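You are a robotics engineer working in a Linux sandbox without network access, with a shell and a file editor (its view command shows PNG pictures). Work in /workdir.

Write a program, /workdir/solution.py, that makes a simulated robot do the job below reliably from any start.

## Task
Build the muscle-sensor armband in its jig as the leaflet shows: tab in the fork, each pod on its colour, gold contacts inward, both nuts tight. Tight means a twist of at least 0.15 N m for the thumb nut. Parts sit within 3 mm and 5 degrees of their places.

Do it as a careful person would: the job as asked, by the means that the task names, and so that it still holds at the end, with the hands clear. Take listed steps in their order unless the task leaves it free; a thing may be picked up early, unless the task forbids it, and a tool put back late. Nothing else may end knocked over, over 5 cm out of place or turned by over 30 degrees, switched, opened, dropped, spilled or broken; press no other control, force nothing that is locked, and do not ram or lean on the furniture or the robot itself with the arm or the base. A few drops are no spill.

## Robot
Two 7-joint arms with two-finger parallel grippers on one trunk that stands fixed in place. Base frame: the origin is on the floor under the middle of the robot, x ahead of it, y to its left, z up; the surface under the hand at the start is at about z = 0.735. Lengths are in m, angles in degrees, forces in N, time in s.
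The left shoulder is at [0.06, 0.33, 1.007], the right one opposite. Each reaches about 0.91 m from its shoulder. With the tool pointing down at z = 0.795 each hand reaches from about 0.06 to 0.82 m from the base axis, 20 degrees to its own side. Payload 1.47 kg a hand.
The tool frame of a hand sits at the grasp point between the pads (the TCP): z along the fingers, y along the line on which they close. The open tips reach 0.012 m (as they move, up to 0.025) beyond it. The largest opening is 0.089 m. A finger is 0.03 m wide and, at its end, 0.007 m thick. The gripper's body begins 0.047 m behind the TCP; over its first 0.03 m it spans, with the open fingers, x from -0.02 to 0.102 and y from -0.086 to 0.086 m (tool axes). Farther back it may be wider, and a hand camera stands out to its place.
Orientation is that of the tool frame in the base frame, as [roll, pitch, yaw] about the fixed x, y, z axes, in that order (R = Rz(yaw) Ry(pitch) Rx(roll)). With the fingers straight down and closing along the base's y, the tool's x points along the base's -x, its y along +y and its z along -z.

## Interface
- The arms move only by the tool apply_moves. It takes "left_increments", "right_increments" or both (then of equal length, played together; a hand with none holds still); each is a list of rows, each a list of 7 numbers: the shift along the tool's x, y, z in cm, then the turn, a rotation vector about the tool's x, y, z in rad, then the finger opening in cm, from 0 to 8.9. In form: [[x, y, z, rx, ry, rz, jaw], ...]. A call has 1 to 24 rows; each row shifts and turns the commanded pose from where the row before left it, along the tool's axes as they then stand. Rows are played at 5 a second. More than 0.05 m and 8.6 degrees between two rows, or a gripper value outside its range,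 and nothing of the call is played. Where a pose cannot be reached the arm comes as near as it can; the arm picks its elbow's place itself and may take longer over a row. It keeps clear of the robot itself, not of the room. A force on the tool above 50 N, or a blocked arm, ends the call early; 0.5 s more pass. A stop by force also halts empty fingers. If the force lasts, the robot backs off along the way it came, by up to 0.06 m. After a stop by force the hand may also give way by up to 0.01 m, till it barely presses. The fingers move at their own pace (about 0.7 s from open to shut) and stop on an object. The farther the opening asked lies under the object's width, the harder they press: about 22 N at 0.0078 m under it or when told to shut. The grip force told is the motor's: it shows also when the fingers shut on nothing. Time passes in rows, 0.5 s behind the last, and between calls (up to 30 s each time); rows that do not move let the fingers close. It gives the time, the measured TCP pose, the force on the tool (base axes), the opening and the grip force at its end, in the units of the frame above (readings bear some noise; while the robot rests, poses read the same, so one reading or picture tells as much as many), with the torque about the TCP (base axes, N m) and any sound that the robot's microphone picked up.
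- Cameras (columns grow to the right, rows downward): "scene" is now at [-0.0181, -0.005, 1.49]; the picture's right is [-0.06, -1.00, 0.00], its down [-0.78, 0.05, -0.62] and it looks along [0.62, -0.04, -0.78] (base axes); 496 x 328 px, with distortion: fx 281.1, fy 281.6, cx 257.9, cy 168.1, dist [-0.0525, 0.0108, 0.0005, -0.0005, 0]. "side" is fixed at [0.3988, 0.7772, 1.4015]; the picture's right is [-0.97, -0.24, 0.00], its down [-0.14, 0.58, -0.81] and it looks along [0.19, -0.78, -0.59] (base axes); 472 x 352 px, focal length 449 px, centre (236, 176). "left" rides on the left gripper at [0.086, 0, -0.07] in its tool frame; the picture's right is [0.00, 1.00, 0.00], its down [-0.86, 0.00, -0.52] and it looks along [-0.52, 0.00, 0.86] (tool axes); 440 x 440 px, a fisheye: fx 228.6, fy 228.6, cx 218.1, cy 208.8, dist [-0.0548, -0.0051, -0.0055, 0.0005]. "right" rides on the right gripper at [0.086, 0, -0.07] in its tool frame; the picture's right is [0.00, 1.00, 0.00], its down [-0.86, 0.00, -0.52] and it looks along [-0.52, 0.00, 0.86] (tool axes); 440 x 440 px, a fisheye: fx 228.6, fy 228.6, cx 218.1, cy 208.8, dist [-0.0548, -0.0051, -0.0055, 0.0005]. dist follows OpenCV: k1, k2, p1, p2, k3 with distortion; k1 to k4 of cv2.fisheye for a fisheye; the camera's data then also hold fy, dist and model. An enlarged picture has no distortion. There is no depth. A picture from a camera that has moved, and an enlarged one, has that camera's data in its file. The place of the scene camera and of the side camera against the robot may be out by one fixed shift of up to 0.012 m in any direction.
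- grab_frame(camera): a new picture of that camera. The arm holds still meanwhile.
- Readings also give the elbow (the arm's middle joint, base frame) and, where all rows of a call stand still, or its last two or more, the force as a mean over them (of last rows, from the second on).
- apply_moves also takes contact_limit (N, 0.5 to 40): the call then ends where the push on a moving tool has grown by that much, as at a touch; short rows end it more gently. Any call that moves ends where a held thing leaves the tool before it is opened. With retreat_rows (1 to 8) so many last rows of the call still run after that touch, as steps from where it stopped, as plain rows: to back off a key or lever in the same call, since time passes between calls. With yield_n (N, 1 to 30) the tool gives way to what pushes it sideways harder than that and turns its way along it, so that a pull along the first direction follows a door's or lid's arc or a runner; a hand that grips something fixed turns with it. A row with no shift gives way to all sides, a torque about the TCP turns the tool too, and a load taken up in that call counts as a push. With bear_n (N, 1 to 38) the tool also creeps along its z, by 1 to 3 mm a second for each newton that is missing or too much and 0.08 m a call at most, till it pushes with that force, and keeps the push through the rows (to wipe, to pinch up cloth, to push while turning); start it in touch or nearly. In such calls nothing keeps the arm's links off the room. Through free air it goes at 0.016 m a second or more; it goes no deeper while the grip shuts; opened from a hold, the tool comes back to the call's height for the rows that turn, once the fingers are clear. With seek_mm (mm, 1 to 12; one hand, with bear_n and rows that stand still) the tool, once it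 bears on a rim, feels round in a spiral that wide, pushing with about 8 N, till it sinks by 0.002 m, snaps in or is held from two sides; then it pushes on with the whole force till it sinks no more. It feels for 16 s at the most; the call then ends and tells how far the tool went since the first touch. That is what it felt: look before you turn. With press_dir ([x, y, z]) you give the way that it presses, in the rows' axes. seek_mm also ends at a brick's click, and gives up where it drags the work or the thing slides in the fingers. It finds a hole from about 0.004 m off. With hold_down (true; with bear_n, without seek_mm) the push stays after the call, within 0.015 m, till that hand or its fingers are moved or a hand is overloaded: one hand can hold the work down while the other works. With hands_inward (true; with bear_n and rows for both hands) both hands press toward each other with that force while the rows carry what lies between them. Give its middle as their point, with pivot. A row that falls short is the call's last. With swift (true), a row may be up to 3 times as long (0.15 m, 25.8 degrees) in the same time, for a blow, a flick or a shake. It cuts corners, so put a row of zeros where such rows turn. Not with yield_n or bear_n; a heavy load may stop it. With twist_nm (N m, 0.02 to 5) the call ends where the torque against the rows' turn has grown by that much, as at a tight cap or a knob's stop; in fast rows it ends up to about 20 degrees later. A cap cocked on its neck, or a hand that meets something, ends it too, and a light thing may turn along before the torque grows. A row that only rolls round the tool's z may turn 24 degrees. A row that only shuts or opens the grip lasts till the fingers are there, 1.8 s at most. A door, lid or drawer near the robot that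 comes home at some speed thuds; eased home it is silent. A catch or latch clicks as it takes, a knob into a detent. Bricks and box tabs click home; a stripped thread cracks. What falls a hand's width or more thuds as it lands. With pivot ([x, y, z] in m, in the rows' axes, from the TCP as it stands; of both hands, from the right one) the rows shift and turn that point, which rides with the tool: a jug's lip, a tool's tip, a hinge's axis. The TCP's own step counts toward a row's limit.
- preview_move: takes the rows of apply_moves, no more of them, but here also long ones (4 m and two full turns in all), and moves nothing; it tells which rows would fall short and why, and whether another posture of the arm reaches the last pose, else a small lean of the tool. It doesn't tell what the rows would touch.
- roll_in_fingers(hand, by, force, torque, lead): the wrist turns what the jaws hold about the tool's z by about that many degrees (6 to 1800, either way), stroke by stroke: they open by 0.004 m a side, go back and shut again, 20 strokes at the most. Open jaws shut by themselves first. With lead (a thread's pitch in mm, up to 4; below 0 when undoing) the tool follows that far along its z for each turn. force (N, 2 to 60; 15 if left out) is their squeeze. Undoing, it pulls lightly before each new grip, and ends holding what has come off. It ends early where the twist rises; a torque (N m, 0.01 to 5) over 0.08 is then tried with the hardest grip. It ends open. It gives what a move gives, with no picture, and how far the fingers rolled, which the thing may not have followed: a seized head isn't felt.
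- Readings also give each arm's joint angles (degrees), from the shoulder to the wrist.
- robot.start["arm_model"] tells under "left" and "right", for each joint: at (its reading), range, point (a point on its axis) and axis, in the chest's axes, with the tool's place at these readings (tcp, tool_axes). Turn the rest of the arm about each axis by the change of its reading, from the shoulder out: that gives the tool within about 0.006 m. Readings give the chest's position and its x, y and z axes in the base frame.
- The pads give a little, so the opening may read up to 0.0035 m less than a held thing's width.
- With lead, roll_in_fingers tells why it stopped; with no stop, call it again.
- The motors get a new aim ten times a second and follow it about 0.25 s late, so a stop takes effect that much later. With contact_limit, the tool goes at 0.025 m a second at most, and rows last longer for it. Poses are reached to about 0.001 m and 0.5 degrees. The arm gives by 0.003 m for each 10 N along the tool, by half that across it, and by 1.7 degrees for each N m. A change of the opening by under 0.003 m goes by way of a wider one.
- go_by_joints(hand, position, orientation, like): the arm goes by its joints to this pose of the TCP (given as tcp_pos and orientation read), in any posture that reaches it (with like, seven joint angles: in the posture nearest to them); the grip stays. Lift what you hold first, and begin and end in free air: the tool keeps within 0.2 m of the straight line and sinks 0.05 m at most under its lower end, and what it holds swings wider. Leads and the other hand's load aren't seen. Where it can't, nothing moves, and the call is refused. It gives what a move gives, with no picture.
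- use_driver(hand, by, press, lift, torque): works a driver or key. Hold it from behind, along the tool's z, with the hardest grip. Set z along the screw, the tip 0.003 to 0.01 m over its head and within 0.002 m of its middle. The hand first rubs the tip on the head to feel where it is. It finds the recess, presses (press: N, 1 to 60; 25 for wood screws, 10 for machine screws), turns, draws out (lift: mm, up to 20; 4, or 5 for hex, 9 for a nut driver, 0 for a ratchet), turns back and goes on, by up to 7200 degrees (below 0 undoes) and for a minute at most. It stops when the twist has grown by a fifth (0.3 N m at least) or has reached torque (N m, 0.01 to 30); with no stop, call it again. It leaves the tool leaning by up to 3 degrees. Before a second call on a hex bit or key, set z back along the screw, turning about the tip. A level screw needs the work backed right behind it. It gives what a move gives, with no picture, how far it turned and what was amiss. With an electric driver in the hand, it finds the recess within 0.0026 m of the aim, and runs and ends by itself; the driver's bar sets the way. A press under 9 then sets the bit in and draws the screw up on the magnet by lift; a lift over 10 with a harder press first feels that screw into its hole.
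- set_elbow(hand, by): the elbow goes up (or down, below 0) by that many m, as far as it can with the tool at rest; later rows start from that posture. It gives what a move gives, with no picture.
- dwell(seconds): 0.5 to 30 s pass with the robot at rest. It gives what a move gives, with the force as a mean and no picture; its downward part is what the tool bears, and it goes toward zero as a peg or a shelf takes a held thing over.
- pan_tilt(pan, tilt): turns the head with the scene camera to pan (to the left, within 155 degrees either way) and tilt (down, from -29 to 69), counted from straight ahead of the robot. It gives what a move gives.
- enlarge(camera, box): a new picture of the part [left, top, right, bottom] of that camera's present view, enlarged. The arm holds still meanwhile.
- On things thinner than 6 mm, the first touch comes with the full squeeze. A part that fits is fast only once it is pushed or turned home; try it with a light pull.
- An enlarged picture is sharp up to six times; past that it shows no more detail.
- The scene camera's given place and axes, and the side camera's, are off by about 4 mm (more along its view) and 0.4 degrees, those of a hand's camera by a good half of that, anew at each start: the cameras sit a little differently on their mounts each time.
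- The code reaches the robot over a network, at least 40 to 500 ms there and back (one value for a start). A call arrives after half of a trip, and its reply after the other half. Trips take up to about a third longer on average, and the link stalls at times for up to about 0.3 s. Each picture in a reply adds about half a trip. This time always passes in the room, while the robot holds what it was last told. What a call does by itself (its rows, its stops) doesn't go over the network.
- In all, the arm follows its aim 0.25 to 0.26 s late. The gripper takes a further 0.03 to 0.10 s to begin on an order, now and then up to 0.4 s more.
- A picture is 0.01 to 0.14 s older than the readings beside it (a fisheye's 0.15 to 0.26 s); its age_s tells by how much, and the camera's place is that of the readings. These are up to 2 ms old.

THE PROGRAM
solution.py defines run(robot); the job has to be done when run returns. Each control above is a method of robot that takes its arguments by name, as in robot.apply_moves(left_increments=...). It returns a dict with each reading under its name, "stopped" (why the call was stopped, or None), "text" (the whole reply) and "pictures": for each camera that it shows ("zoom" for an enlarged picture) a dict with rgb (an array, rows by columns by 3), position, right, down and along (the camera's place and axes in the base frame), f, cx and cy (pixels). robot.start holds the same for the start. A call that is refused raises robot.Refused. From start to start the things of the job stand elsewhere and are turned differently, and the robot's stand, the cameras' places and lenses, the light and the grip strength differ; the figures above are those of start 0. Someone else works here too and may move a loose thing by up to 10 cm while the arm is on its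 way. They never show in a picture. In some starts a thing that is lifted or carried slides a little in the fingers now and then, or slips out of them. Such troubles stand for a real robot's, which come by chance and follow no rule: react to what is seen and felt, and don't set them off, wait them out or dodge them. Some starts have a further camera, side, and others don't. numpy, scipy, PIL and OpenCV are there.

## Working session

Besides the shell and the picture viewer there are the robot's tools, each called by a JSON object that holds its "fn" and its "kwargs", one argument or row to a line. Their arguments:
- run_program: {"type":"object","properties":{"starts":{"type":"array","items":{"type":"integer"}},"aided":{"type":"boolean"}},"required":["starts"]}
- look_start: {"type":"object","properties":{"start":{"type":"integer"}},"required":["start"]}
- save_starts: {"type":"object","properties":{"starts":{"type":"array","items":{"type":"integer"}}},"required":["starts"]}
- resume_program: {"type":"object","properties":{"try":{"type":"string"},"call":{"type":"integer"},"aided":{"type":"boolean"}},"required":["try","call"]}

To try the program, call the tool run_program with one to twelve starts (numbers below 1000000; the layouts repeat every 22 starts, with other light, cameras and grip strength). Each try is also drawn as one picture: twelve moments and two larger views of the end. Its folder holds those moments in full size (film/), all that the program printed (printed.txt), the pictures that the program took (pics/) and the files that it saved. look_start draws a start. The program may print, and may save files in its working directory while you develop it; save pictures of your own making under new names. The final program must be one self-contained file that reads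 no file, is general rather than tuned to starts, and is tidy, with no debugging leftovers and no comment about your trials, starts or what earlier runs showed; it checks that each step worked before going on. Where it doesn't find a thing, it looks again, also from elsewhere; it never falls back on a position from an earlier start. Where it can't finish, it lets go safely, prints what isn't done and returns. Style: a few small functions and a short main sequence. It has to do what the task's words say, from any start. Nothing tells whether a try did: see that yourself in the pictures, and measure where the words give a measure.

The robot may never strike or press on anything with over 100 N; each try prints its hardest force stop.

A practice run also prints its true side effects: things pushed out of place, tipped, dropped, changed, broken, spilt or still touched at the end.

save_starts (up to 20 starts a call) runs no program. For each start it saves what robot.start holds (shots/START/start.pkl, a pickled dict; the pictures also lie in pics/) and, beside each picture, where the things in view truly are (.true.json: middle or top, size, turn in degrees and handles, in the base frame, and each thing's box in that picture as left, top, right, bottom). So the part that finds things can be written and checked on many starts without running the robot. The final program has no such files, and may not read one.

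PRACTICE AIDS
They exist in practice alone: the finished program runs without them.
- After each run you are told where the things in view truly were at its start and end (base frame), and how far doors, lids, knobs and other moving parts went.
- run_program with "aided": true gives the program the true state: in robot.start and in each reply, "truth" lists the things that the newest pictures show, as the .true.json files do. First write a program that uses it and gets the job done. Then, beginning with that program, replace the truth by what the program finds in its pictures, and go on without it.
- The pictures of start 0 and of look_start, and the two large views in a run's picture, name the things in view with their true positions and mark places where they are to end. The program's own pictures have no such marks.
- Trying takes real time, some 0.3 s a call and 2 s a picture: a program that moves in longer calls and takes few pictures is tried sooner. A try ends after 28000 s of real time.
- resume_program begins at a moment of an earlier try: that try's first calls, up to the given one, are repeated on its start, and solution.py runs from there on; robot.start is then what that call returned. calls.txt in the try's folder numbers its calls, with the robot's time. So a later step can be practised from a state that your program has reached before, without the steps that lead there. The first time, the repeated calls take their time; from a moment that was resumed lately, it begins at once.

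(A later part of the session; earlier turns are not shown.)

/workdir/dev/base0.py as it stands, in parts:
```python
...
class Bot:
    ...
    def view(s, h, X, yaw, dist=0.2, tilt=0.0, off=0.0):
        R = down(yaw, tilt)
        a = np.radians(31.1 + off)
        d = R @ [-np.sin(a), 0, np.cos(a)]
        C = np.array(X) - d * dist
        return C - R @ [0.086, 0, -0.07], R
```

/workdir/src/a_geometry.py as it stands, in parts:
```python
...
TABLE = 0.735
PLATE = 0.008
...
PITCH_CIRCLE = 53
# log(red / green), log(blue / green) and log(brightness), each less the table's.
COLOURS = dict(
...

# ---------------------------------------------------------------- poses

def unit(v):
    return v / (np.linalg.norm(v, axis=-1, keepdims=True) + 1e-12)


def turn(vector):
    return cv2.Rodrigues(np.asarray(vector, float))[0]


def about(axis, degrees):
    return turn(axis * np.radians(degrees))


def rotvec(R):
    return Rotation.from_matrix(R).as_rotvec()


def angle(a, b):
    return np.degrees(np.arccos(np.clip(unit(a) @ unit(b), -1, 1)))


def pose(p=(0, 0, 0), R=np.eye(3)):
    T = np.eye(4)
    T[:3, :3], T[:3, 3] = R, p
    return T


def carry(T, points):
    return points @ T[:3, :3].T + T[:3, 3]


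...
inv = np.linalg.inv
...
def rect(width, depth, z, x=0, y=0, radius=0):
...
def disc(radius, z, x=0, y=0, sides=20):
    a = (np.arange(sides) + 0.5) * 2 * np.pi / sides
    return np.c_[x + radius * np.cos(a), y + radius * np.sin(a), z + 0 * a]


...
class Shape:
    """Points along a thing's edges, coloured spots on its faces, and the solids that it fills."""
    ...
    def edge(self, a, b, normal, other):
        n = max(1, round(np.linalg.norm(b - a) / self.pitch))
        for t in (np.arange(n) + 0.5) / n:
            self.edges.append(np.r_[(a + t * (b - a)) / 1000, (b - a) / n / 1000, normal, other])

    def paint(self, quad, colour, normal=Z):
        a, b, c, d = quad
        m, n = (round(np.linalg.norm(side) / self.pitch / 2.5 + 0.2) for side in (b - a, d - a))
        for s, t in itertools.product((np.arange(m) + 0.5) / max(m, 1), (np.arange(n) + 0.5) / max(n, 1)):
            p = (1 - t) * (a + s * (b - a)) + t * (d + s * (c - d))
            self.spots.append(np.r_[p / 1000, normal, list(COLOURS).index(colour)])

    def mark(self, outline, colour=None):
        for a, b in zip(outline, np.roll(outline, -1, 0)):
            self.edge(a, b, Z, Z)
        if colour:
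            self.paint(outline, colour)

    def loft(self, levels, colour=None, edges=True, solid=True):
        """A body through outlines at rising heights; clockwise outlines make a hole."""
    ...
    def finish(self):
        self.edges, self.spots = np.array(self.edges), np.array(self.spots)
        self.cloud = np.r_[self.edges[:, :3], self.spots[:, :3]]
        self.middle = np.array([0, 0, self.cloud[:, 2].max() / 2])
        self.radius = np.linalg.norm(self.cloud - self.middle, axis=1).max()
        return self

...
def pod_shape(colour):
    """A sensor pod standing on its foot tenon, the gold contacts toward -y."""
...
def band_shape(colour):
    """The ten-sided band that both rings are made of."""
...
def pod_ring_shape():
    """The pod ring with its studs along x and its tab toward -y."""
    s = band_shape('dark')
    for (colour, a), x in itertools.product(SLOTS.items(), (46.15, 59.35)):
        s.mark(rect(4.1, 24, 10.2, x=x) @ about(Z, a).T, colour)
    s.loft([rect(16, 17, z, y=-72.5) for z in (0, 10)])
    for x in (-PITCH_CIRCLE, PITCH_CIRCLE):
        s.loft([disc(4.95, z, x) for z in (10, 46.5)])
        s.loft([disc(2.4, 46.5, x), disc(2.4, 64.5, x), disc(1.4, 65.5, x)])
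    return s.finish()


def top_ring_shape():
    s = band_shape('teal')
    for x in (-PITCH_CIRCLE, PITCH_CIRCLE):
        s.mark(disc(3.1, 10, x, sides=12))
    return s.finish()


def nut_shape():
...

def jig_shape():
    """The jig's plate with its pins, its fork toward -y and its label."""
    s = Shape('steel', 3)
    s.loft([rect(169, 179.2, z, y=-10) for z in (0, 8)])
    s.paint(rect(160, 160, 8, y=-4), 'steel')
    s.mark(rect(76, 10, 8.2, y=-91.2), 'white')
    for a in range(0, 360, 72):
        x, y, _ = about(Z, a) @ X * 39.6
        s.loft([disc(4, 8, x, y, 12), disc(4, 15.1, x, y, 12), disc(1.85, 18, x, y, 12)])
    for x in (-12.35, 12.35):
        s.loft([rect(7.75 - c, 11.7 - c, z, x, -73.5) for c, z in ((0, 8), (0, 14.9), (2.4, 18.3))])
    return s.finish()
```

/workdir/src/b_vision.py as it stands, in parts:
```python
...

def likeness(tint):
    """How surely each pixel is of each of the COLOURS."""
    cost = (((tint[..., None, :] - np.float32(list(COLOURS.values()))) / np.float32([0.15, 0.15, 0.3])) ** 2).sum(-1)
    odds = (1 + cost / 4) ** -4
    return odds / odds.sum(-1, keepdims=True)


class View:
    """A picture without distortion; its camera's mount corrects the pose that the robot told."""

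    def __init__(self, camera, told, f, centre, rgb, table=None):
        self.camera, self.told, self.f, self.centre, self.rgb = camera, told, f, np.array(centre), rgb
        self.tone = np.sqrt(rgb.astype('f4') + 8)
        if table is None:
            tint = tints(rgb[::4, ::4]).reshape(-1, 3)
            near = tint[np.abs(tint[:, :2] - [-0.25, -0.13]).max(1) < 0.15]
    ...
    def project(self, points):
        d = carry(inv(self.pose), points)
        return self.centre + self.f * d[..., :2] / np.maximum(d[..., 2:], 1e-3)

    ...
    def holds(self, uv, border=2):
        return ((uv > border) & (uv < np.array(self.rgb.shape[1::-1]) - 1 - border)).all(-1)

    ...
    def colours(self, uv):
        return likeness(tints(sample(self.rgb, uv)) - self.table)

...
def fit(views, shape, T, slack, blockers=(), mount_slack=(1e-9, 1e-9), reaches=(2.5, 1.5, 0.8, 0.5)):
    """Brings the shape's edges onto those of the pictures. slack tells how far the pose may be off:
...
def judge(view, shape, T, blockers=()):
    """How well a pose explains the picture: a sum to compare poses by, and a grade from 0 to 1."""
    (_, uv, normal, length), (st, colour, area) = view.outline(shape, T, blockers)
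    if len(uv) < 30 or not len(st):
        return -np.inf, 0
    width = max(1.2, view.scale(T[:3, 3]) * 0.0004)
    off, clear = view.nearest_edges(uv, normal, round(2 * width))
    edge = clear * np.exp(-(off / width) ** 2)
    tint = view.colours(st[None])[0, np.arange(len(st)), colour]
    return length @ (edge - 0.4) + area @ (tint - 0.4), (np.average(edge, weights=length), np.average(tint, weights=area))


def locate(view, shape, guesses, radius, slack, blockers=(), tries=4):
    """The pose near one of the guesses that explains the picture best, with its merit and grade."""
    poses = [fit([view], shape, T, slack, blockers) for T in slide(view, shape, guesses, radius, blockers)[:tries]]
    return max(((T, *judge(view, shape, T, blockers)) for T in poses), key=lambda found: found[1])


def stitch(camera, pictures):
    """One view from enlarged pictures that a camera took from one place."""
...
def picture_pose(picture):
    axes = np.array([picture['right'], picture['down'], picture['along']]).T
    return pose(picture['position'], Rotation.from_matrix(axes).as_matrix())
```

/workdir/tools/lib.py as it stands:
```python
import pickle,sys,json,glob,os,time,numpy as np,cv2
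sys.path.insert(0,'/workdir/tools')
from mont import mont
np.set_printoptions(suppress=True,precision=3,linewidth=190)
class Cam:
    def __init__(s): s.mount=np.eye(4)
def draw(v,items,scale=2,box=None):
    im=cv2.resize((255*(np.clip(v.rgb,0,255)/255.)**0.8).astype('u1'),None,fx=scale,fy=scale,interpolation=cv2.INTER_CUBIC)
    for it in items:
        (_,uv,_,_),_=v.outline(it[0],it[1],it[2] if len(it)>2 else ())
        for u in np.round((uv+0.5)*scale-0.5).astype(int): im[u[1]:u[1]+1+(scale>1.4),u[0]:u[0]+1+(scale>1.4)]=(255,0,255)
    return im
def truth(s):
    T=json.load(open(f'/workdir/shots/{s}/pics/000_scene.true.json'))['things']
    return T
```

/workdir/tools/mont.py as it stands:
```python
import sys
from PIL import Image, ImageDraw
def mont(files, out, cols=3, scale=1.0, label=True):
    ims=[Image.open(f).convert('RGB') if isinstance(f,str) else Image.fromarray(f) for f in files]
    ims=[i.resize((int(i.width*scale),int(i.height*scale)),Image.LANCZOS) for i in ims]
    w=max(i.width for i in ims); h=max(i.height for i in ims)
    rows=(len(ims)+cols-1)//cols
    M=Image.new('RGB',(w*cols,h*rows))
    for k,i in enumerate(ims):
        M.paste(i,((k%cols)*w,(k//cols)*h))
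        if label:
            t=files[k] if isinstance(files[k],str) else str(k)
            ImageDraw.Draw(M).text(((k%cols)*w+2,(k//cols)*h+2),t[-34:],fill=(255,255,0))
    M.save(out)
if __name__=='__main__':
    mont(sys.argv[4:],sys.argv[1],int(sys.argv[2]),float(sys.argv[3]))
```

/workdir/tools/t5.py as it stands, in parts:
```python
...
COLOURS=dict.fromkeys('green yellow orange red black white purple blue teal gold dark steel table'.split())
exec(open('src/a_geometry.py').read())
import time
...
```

View /workdir/v/a.png

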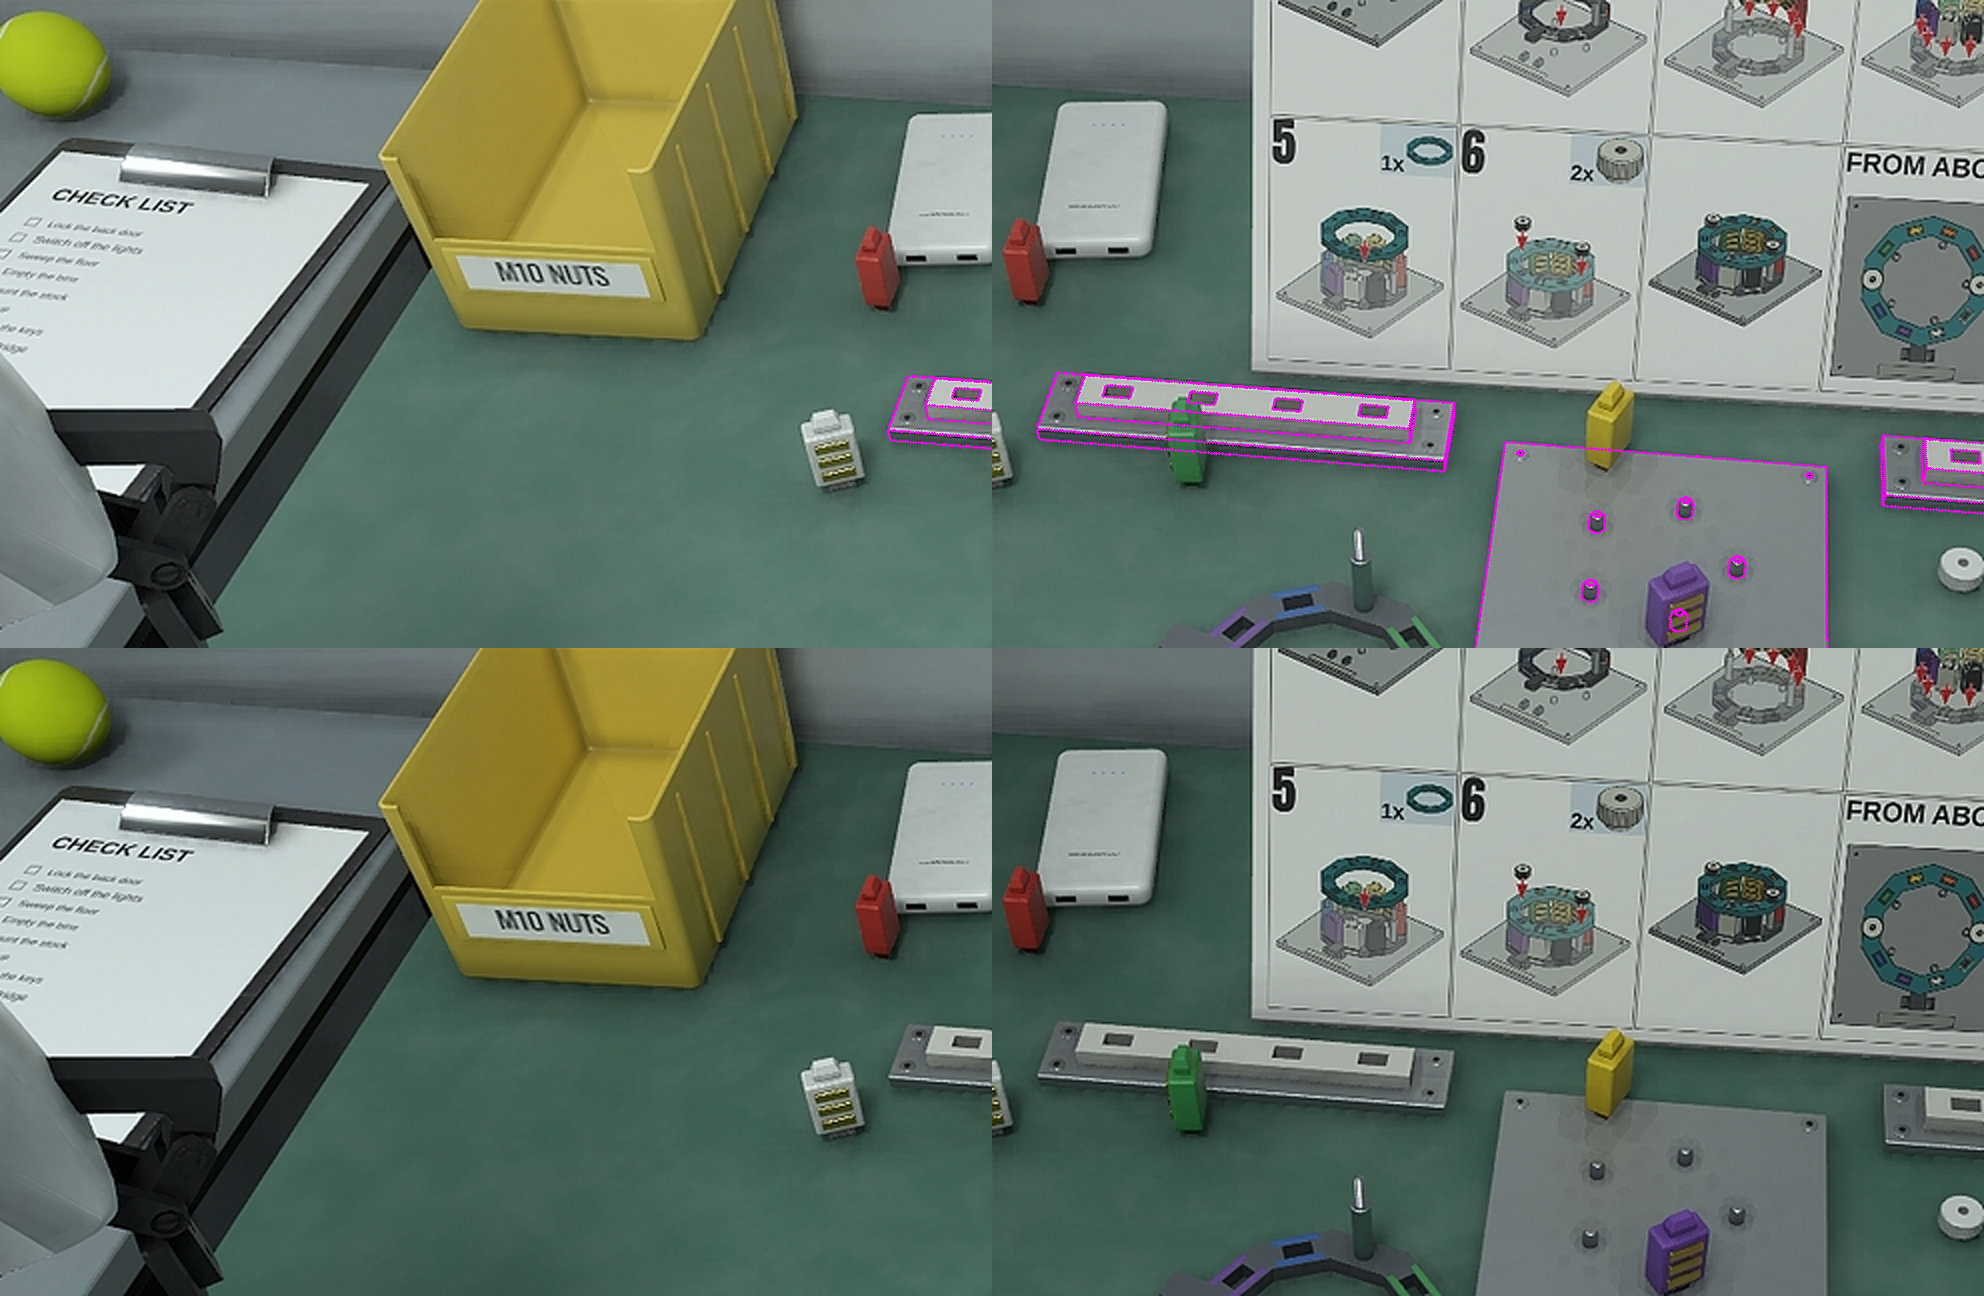

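```bash
cd /workdir && python - <<'E'
s=open('src/a_geometry.py').read()
a=s.index('# log(red'); b=s.index('\n\n# ------')
s=s[:a]+'''# log(red / green), log(blue / green) and log(brightness), each less the table's: in shade and in sheen.
COLOURS = dict(
    table=[(0, 0, -0.4), (0.03, 0, 0.15)], green=[(-0.45, -0.45, -0.35), (-0.17, -0.27, 0.15)],
    yellow=[(0.42, -1.15, 0.1), (0.38, -0.6, 0.55)], orange=[(0.85, -0.82, -0.05), (0.68, -0.38, 0.4)],
    red=[(1.25, -0.03, -0.3), (0.93, 0.05, 0.15)], black=[(0.21, 0.11, -1.1), (0.25, 0.12, -0.45)],
    white=[(0.27, 0.07, 0.35), (0.28, 0.08, 0.85)], purple=[(0.62, 0.78, -0.2), (0.52, 0.58, 0.25)],
    blue=[(-0.3, 0.6, -0.25), (-0.08, 0.48, 0.15)], teal=[(-0.6, 0.14, -0.6), (-0.45, 0.13, 0.15)],
    gold=[(0.35, -0.35, -0.45), (0.42, -0.45, 0.1)], steel=[(0.27, 0.11, 0.05), (0.27, 0.11, 0.45)])
'''+s[b:]
s=s.replace("band_shape('dark')","band_shape('black')")
a=s.index('def jig_shape')
s=s[:a]+'''def jig_shape():
    """The jig's plate with its pins, its fork toward -y and its label, and the two racks beside it."""
    s = Shape('steel', 3)
    s.loft([rect(169, 179.2, z, y=-10) for z in (0, 8)])
    s.paint(rect(160, 160, 8, y=-4), 'steel')
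    s.mark(rect(76, 10, 8.2, y=-91.2), 'white')
    for a in range(0, 360, 72):
        x, y, _ = about(Z, a) @ X * 39.6
        s.loft([disc(4, 8, x, y, 12), disc(4, 15.1, x, y, 12), disc(1.85, 18, x, y, 12)])
    for side in (-1, 1):
        s.loft([rect(7.75 - c, 11.7 - c, z, 12.35 * side, -73.5) for c, z in ((0, 8), (0, 14.9), (2.4, 18.3))])
        s.loft([rect(219, 44.2, z, 225 * side, 85) for z in (0, 8)])
        s.loft([rect(179.5, 22, z, 225 * side, 85) for z in (8, 18.3)])
        s.paint(rect(176, 20, 18.3, 225 * side, 85), 'white')
    return s.finish()


def leaflet_shape():
    """The leaflet's board, leaning back toward +y from its foot."""
    s = Shape('white', 4)
    board = np.array([[210, 0, 0], [210, 175, 240], [-210, 175, 240], [-210, 0, 0]], float)
    normal = unit(np.cross(X, board[1]))
    for a, b in zip(board, np.roll(board, -1, 0)):
        s.edge(a, b, normal, normal)
    s.paint(board, 'white', normal)
    return s.finish()
'''
open('src/a_geometry.py','w').write(s)
s=open('src/b_vision.py').read()
a=s.index('def likeness'); b=s.index('class View')
s=s[:a]+'''def likeness(tint):
    """How well each pixel fits each of the COLOURS: 1 for the one that it fits best."""
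    weights = np.float32([6, 6, 2.5])
    known, tint = np.float32(list(COLOURS.values())) * weights, tint * weights
    cost = np.minimum(*((known[:, k] ** 2).sum(1) - 2 * tint @ known[:, k].T for k in (0, 1)))
    return np.exp((cost.min(-1, keepdims=True) - cost) / 2)


'''+s[b:]
s=s.replace("(np.average(edge, weights=length), np.average(tint, weights=area))","np.average(edge, weights=length) * np.average(tint, weights=area) ** 0.5")
open('src/b_vision.py','w').write(s)
E
cat >> src/b_vision.py <<'E'


def table_map(view, colour, height=0):
    """A grid over the table, and how much of the colour the view shows at each of its points."""
    grid = np.stack(np.meshgrid(np.arange(0.25, 1, 0.004), np.arange(-0.55, 0.7, 0.004), TABLE + height), -1)[:, :, 0]
    uv = view.project(grid)
    return grid, view.colours(uv)[..., list(COLOURS).index(colour)] * view.holds(uv)


def likely_places(view, shape, count=8):
    """The places where the shape's colour gathers in a patch or band of its size, best first."""
    grid, colour = table_map(view, shape.colour, shape.spots[:, 2].mean())
    own = shape.spots[shape.spots[:, 6] == list(COLOURS).index(shape.colour)]
    low, high = np.percentile(np.linalg.norm(own[:, :2], axis=1), (0, 90)) / 0.004
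    r = np.hypot(*np.mgrid[-32:33, -32:33])
    inside, outside = (r > low - 2) & (r < high + 1), (r > high + 3) & (r < high + 7)
    heat = cv2.filter2D(colour, -1, inside / inside.sum() - outside / outside.sum())
    peaks = (heat == cv2.dilate(heat, np.ones((9, 9)))) & (heat > 0.15)
    return grid[peaks][np.argsort(-heat[peaks])][:count]


def resting(shape, place, floor, rests, yaws):
    """The poses in which a shape may rest with its middle over a place."""
    poses = []
    for rest, yaw in itertools.product(rests, yaws):
        R = about(Z, yaw) @ rest
        poses.append(pose([*(place - R @ shape.middle)[:2], floor - (shape.cloud @ R[2]).min()], R))
    return poses
E
cat > tools/t7.py <<'E'
exec(open('tools/lib.py').read())
for f in ('a_geometry','b_vision'): exec(open(f'src/{f}.py').read())
names='red orange yellow green blue purple white black'.split()
S={c:pod_shape(c) for c in names}; S.update(ring=pod_ring_shape(),top=top_ring_shape(),nut=nut_shape(),jig=jig_shape(),leaf=leaflet_shape())
I=[np.eye(3)]; POD=I+[about(X,90)@about(Z,a) for a in (0,90,180,270)]
ims=[]
for s in map(int,sys.argv[1:]):
    d=pickle.load(open(f'runs/006_start{s}/tiles.pkl','rb')); v=stitch(Cam(),d['tiles']); T=truth(s); items=[]
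    t0=time.time()
    pl=likely_places(v,S['jig']); r=[locate(v,S['jig'],resting(S['jig'],p,TABLE,I,range(-102,-77,3)),0.04,(0.02,0.01,0.01,5),tries=1) for p in pl[:3]]
    print(s,'jig',pl[:3,:2].tolist(),[(round(x[1]),round(x[2],2)) for x in r],time.time()-t0)
    J=max(r,key=lambda x:x[1])[0]; J[2,3]=TABLE
    J=fit([v],S['jig'],J,(0.02,1e-6,0.01,5),(),(0.015,0.4),(12,8,5,3,2,1,1)); print(J[:3,3],np.degrees(np.arctan2(J[1,0],J[0,0])),v.camera.mount[:3,3]*1000,np.degrees(rotvec(v.camera.mount[:3,:3])),judge(v,S['jig'],J))
    items.append((S['jig'],J))
    L,m,g=locate(v,S['leaf'],[J@pose([0,0.16,0],about(Z,a)) for a in range(-10,11,2)],0.1,(0.02,1e-4,3,5)); items.append((S['leaf'],L)); print('leaf',(inv(J)@L)[:3,3],np.degrees(rotvec((inv(J)@L)[:3,:3])),m,g,time.time()-t0)
    for c in names+['ring','top','nut']:
        t0=time.time(); r=[]
        for p in likely_places(v,S[c]):
            q=carry(inv(J),p); floor=TABLE+PLATE*(abs(q[0])<0.085 and abs(q[1]+0.01)<0.09)
            g=resting(S[c],p,floor,POD if c in names else I,{'nut':[0],'top':range(0,180,6),'ring':range(0,360,6)}.get(c,range(0,360,20)))
            r.append(locate(v,S[c],g,0.02,(0.02,1e-4,0.01,10)))
        o=np.argsort([-x[1] for x in r])
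        for k in o[:1+(c=='nut')]: items.append((S[c],r[k][0]))
        P=r[o[0]][0]; mid=carry(P,S[c].middle); tr=min(T,key=lambda t:np.linalg.norm(mid[:2]-t['centre'][:2]))
        print('  ',c,tr['name'],(mid-tr['centre'])*1000,'yaw',round((np.degrees(np.arctan2(P[1,0],P[0,0]))-tr['yaw']+(180 if c in names else 0)+180)%360-180),'tilt',round(angle(P[:3,2],Z)),tr['tilt'],[(round(x[1]),round(x[2],2)) if np.isfinite(x[1]) else None for x in r],round(time.time()-t0,1))
    ims.append(draw(v,items,1.4))
mont(ims,'v/a.png',1,1)
E
python tools/t7.py 1 5 7 2>&1 | sed 's/np.float64//g'
```

```text
1 jig [[0.7140000000000004, 0.10600000000000054], [0.7140000000000004, 0.0700000000000005], [0.6580000000000004, 0.11000000000000054]] [(3385, (0.73)), (3392, (0.73)), (2106, (0.41))] 3.888871669769287
[0.713 0.096 0.735] -89.95659039395287 [-6.559 21.87  19.36 ] [ 1.336  1.068 -0.976] ((1940.4844256021947), (0.39248336298821124))
leaf [0.059 0.022 0.   ] [ 1.085 -0.507  8.753] 4321.549713637576 0.09668380894782347 5.592621803283691
   red sensor pod [24.629 -3.692 -0.   ] yaw -2 tilt 0 0 [(146, (0.78)), (-13, (0.2))] 1.1
   orange sensor pod [16.987 -4.258 -0.002] yaw 0 tilt 0 0 [(164, (0.61)), (-2, (0.21))] 1.2
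   yellow sensor pod [17.101 -4.906 -0.   ] yaw 0 tilt 0 0 [(70, (0.33)), (73, (0.34)), (81, (0.35)), (105, (0.65)), (47, (0.42)), (54, (0.33)), (79, (0.53)), (-16, (0.17))] 4.2
   green sensor pod [26.831 -4.208 -0.   ] yaw 0 tilt 0 0 [(112, (0.5)), (148, (0.77)), (-23, (0.2))] 1.6
   blue sensor pod [17.412 -4.271 -0.   ] yaw 1 tilt 0 0 [(81, (0.35)), (175, (0.61)), (71, (0.27)), (4, (0.23)), (31, (0.34))] 2.6
   purple sensor pod [20.299 -2.974 -0.001] yaw -4 tilt 0 0 [(152, (0.76)), (16, (0.24)), (52, (0.3))] 1.6
   white sensor pod [ 10.739 -67.029 -13.99 ] yaw -109 tilt 90 0 [(49, (0.34)), (75, (0.37)), (137, (0.57)), (93, (0.32)), (106, (0.41)), (127, (0.54)), (100, (0.42)), (101, (0.37))] 4.7
   black sensor pod [19.478 -4.906 -0.001] yaw 0 tilt 0 0 [(97, (0.4)), (117, (0.56)), (68, (0.36)), (44, (0.36)), (96, (0.55)), (97, (0.37)), (33, (0.49)), (184, (0.62))] 4.6
   ring pod ring [ 8.774 -2.451 -0.24 ] yaw 2 tilt 0 0 [(-411, (0.14)), (-432, (0.12)), (858, (0.64)), (-285, (0.11)), (-197, (0.17)), (-250, (0.13)), (-246, (0.16))] 8.7
   top top ring [28.439 -7.461  0.009] yaw -107 tilt 0 0 [(265, (0.47))] 0.4
   nut thumb nut [17.288 -4.261 -0.001] yaw 178 tilt 0 0 [(52, (0.51)), (91, (0.89)), (35, (0.33)), (59, (0.57)), (53, (0.51)), (28, (0.26)), (46, (0.45)), (41, (0.4))] 0.4
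5 jig [[0.6500000000000004, 0.09800000000000053], [0.8820000000000006, -0.05799999999999961], [0.8060000000000005, -0.08199999999999963]] [(3871, (0.79)), (682, (0.25)), (556, (0.22))] 3.748762369155884
[0.67  0.1   0.735] -90.14191756634884 [-2.579 36.283 21.274] [ 2.573  0.369 -0.34 ] ((2620.2964857252655), (0.5244227962993101))
leaf [0.05  0.009 0.   ] [-1.764 -0.173  9.453] 6028.730285919651 0.12755611231533961 5.490620374679565
   red sensor pod [13.802  1.081 -0.001] yaw 1 tilt 0 0 [(116, (0.63)), (11, (0.18))] 1.2
   orange sensor pod [9.072 3.717 0.   ] yaw -3 tilt 0 0 [(151, (0.57)), (-14, (0.21))] 1.3
   yellow sensor pod [13.174  1.466 -0.001] yaw -1 tilt 0 0 [(115, (0.62)), (71, (0.33)), (81, (0.52)), (58, (0.46)), (52, (0.29)), (70, (0.5)), (-19, (0.21)), (35, (0.39))] 4.4
   green sensor pod [30.815  5.722 -0.   ] yaw 0 tilt 0 0 [(109, (0.49)), (204, (0.74)), (104, (0.46)), (-15, (0.22)), (105, (0.47))] 2.9
   blue sensor pod [21.927  1.319 -0.001] yaw 0 tilt 0 0 [(64, (0.37)), (91, (0.4)), (202, (0.69)), (80, (0.42)), (27, (0.33)), (27, (0.33)), (16, (0.15))] 4.2
   purple sensor pod [17.136 -0.707 -0.001] yaw -3 tilt 0 0 [(130, (0.56)), (-8, (0.12)), (61, (0.27))] 2.0
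   white sensor pod [25.141  2.509 -0.001] yaw 1 tilt 0 0 [(70, (0.37)), (73, (0.39)), (126, (0.51)), (106, (0.41)), (10, (0.27)), (83, (0.38)), (159, (0.64)), (133, (0.52))] 5.1
   black sensor pod [21.859 -0.455 -0.49 ] yaw 179 tilt 90 90 [(136, (0.52)), (107, (0.5)), (110, (0.53)), (116, (0.44)), (68, (0.36)), (56, (0.36)), (21, (0.23)), (224, (0.72))] 6.7
   ring pod ring [ 7.759  0.766 -0.258] yaw -1 tilt 0 0 [(-467, (0.13)), (-276, (0.11)), (637, (0.52)), (-536, (0.11)), (-413, (0.11)), (-309, (0.14))] 10.2
   top top ring [15.901 -0.865  0.001] yaw 179 tilt 0 0 [(332, (0.52)), (-169, (0.13))] 1.1
   nut thumb nut [20.405 -0.843 -0.   ] yaw -76 tilt 0 0 [(52, (0.51)), (92, (0.88)), (59, (0.57)), (87, (0.86)), (46, (0.46)), (42, (0.44)), (57, (0.56)), (28, (0.33))] 0.5
7 jig [[0.6460000000000004, 0.002000000000000446], [0.9060000000000006, -0.14599999999999969], [0.8820000000000006, -0.12999999999999967]] [(3722, (0.77)), (584, (0.21)), (484, (0.2))] 4.422860383987427
[0.65  0.001 0.735] -89.73615122126527 [-0.738  4.997  6.241] [-0.139  0.112 -0.105] ((3753.2568934282313), (0.7750898420507254))
leaf [0.013 0.014 0.   ] [-1.425 -1.06   6.552] 5460.060136554485 0.09509723174511896 6.883788347244263
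   red sensor pod [-4.77   0.229 -0.001] yaw 1 tilt 0 0 [(163, (0.86)), (9, (0.18))] 1.6
   orange sensor pod [-2.886  0.71  -0.001] yaw 2 tilt 0 0 [(171, (0.84)), (7, (0.18))] 1.5
   yellow sensor pod [-3.983 -0.551 -0.   ] yaw -1 tilt 0 0 [(79, (0.49)), (73, (0.33)), (169, (0.79)), (81, (0.52)), (73, (0.54)), (73, (0.52)), (85, (0.54)), (60, (0.38))] 6.0
   green sensor pod [-4.523  1.619 -0.001] yaw -179 tilt 0 0 [(104, (0.46)), (106, (0.58)), (104, (0.46)), (-56, (0.15))] 3.2
   blue sensor pod [  3.429  -1.817 -10.   ] yaw -2 tilt 0 0 [(86, (0.38)), (96, (0.63)), (81, (0.34)), (62, (0.27)), (37, (0.34)), (3, (0.17))] 5.2
   purple sensor pod [-3.323  0.955 -0.001] yaw 2 tilt 0 0 [(196, (0.66)), (3, (0.2))] 1.8
   white sensor pod [ 69.676  62.645 -17.699] yaw -153 tilt 90 0 [(74, (0.37)), (58, (0.35)), (86, (0.48)), (124, (0.52)), (128, (0.53)), (124, (0.52)), (111, (0.43)), (104, (0.39))] 7.0
   black sensor pod [369.051  53.725 -13.99 ] yaw -1 tilt 90 0 [(55, (0.41)), (68, (0.26)), (19, (0.29)), (60, (0.43)), (70, (0.24)), (66, (0.41)), (48, (0.31)), (73, (0.35))] 5.9
   ring pod ring [ 1.031 -4.727 -0.228] yaw 0 tilt 0 0 [(-473, (0.12)), (-250, (0.14)), (-418, (0.14)), (-299, (0.18)), (-429, (0.15)), (1333, (0.81)), (-529, (0.11)), (-87, (0.19))] 11.4
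   top top ring [-3.412  0.339 -0.024] yaw -180 tilt 0 0 [(827, (0.9))] 0.5
   nut thumb nut [-2.838  1.277 -0.   ] yaw 176 tilt 0 0 [(54, (0.53)), (55, (0.54)), (93, (0.9)), (97, (0.91)), (25, (0.27)), (57, (0.56)), None, (43, (0.43))] 0.5
```

View /workdir/v/a.png

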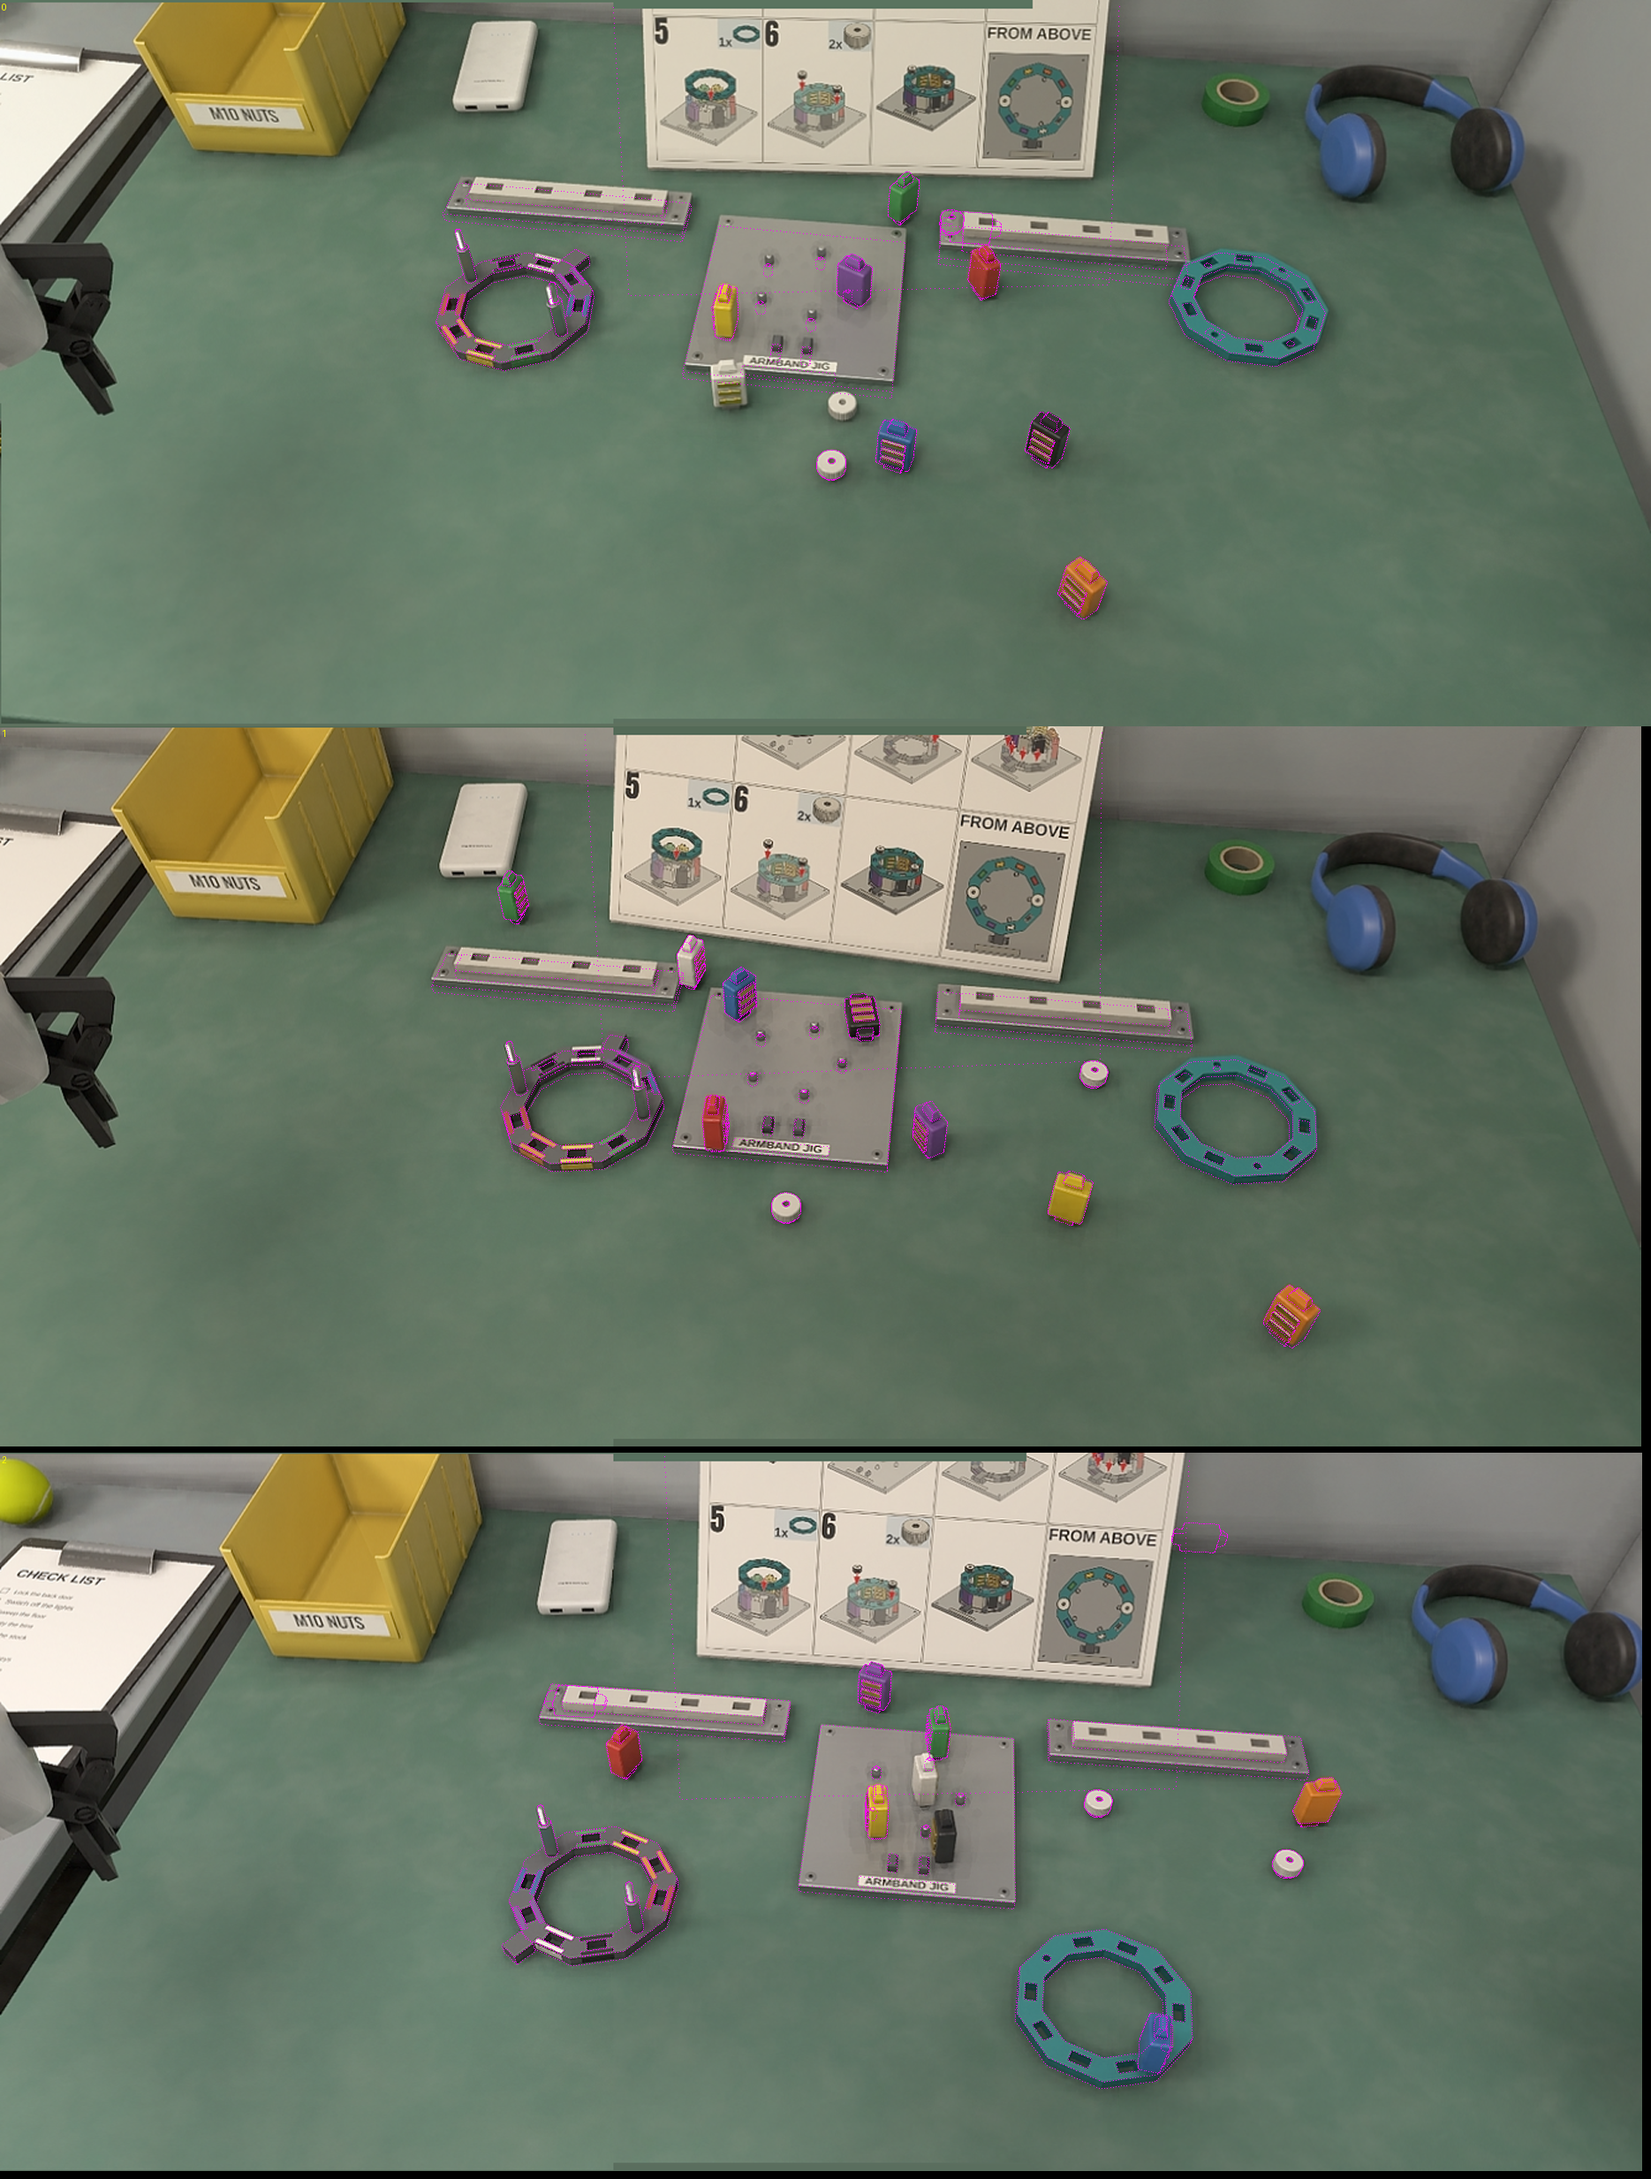

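```bash
cd /workdir && cat > tools/t8.py <<'E'
exec(open('tools/lib.py').read())
for f in ('a_geometry','b_vision'): exec(open(f'src/{f}.py').read())
from scipy.optimize import least_squares
d=pickle.load(open('runs/006_start0/tiles.pkl','rb')); p=d['scene']; print({k:v for k,v in p.items() if k!='rgb'})
K=np.array([[p['f'],0,p['cx']],[0,p['fy'],p['cy']],[0,0,1]]); K2=np.array([[4*p['f'],0,350],[0,4*p['f'],550],[0,0,1]])
m=cv2.initUndistortRectifyMap(K,p['dist'],None,K2,(1000,700),cv2.CV_32FC1); im=cv2.remap(p['rgb'],*m,cv2.INTER_CUBIC)
g=(im.min(2)>150).astype('u1'); g=cv2.morphologyEx(g,cv2.MORPH_CLOSE,np.ones((9,9)))
c=max(cv2.findContours(g,cv2.RETR_EXTERNAL,cv2.CHAIN_APPROX_NONE)[0],key=cv2.contourArea); q=cv2.approxPolyDP(c,15,True)[:,0]; print(q)
for u in q: cv2.circle(im,tuple(map(int,u)),3,(255,0,255),-1)
cv2.imwrite('v/a.png',im[...,::-1])
cam=Cam(); cam.mount=pose([-.006,.0025,.0068],turn(np.radians([.07,.2,-.05])))
v=View(cam,picture_pose(p),4*p['f'],(350,550),im)
q=q[np.argsort(q[:,1])]; top=q[:2][np.argsort(q[:2,0])]; bot=q[-2:][np.argsort(q[-2:,0])]
def res(x):
    W,H,l=x[3:]; T=pose([x[0],x[1],TABLE+0.003],about(Z,x[2])); up=np.array([0,H*np.sin(np.radians(l)),H*np.cos(np.radians(l))])
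    return (v.project(carry(T,np.array([-X*W/2,X*W/2,-X*W/2+up,X*W/2+up])))-np.r_[bot,top]).ravel()
r=least_squares(res,[0.8,0,-90,0.42,0.3,30]); print(r.x,r.fun)
E
python tools/t8.py
```

```text
{'position': array([-0.016,  0.009,  1.494]), 'right': array([ 0.106, -0.994,  0.   ]), 'down': array([-0.75 , -0.08 , -0.657]), 'along': array([ 0.653,  0.07 , -0.754]), 'f': 281.1, 'cx': 257.9, 'cy': 168.1, 'fy': 281.6, 'dist': array([-0.052,  0.011,  0.001, -0.001,  0.   ]), 'model': 'radial', 'age_s': 0.048}
[[215  97]
 [216 426]
 [645 449]
 [690 117]]
[  0.79    0.021 -88.39    0.416   0.298  28.35 ] [-0.029 -0.242 -0.047  0.233  0.024  0.353  0.045 -0.342]
```

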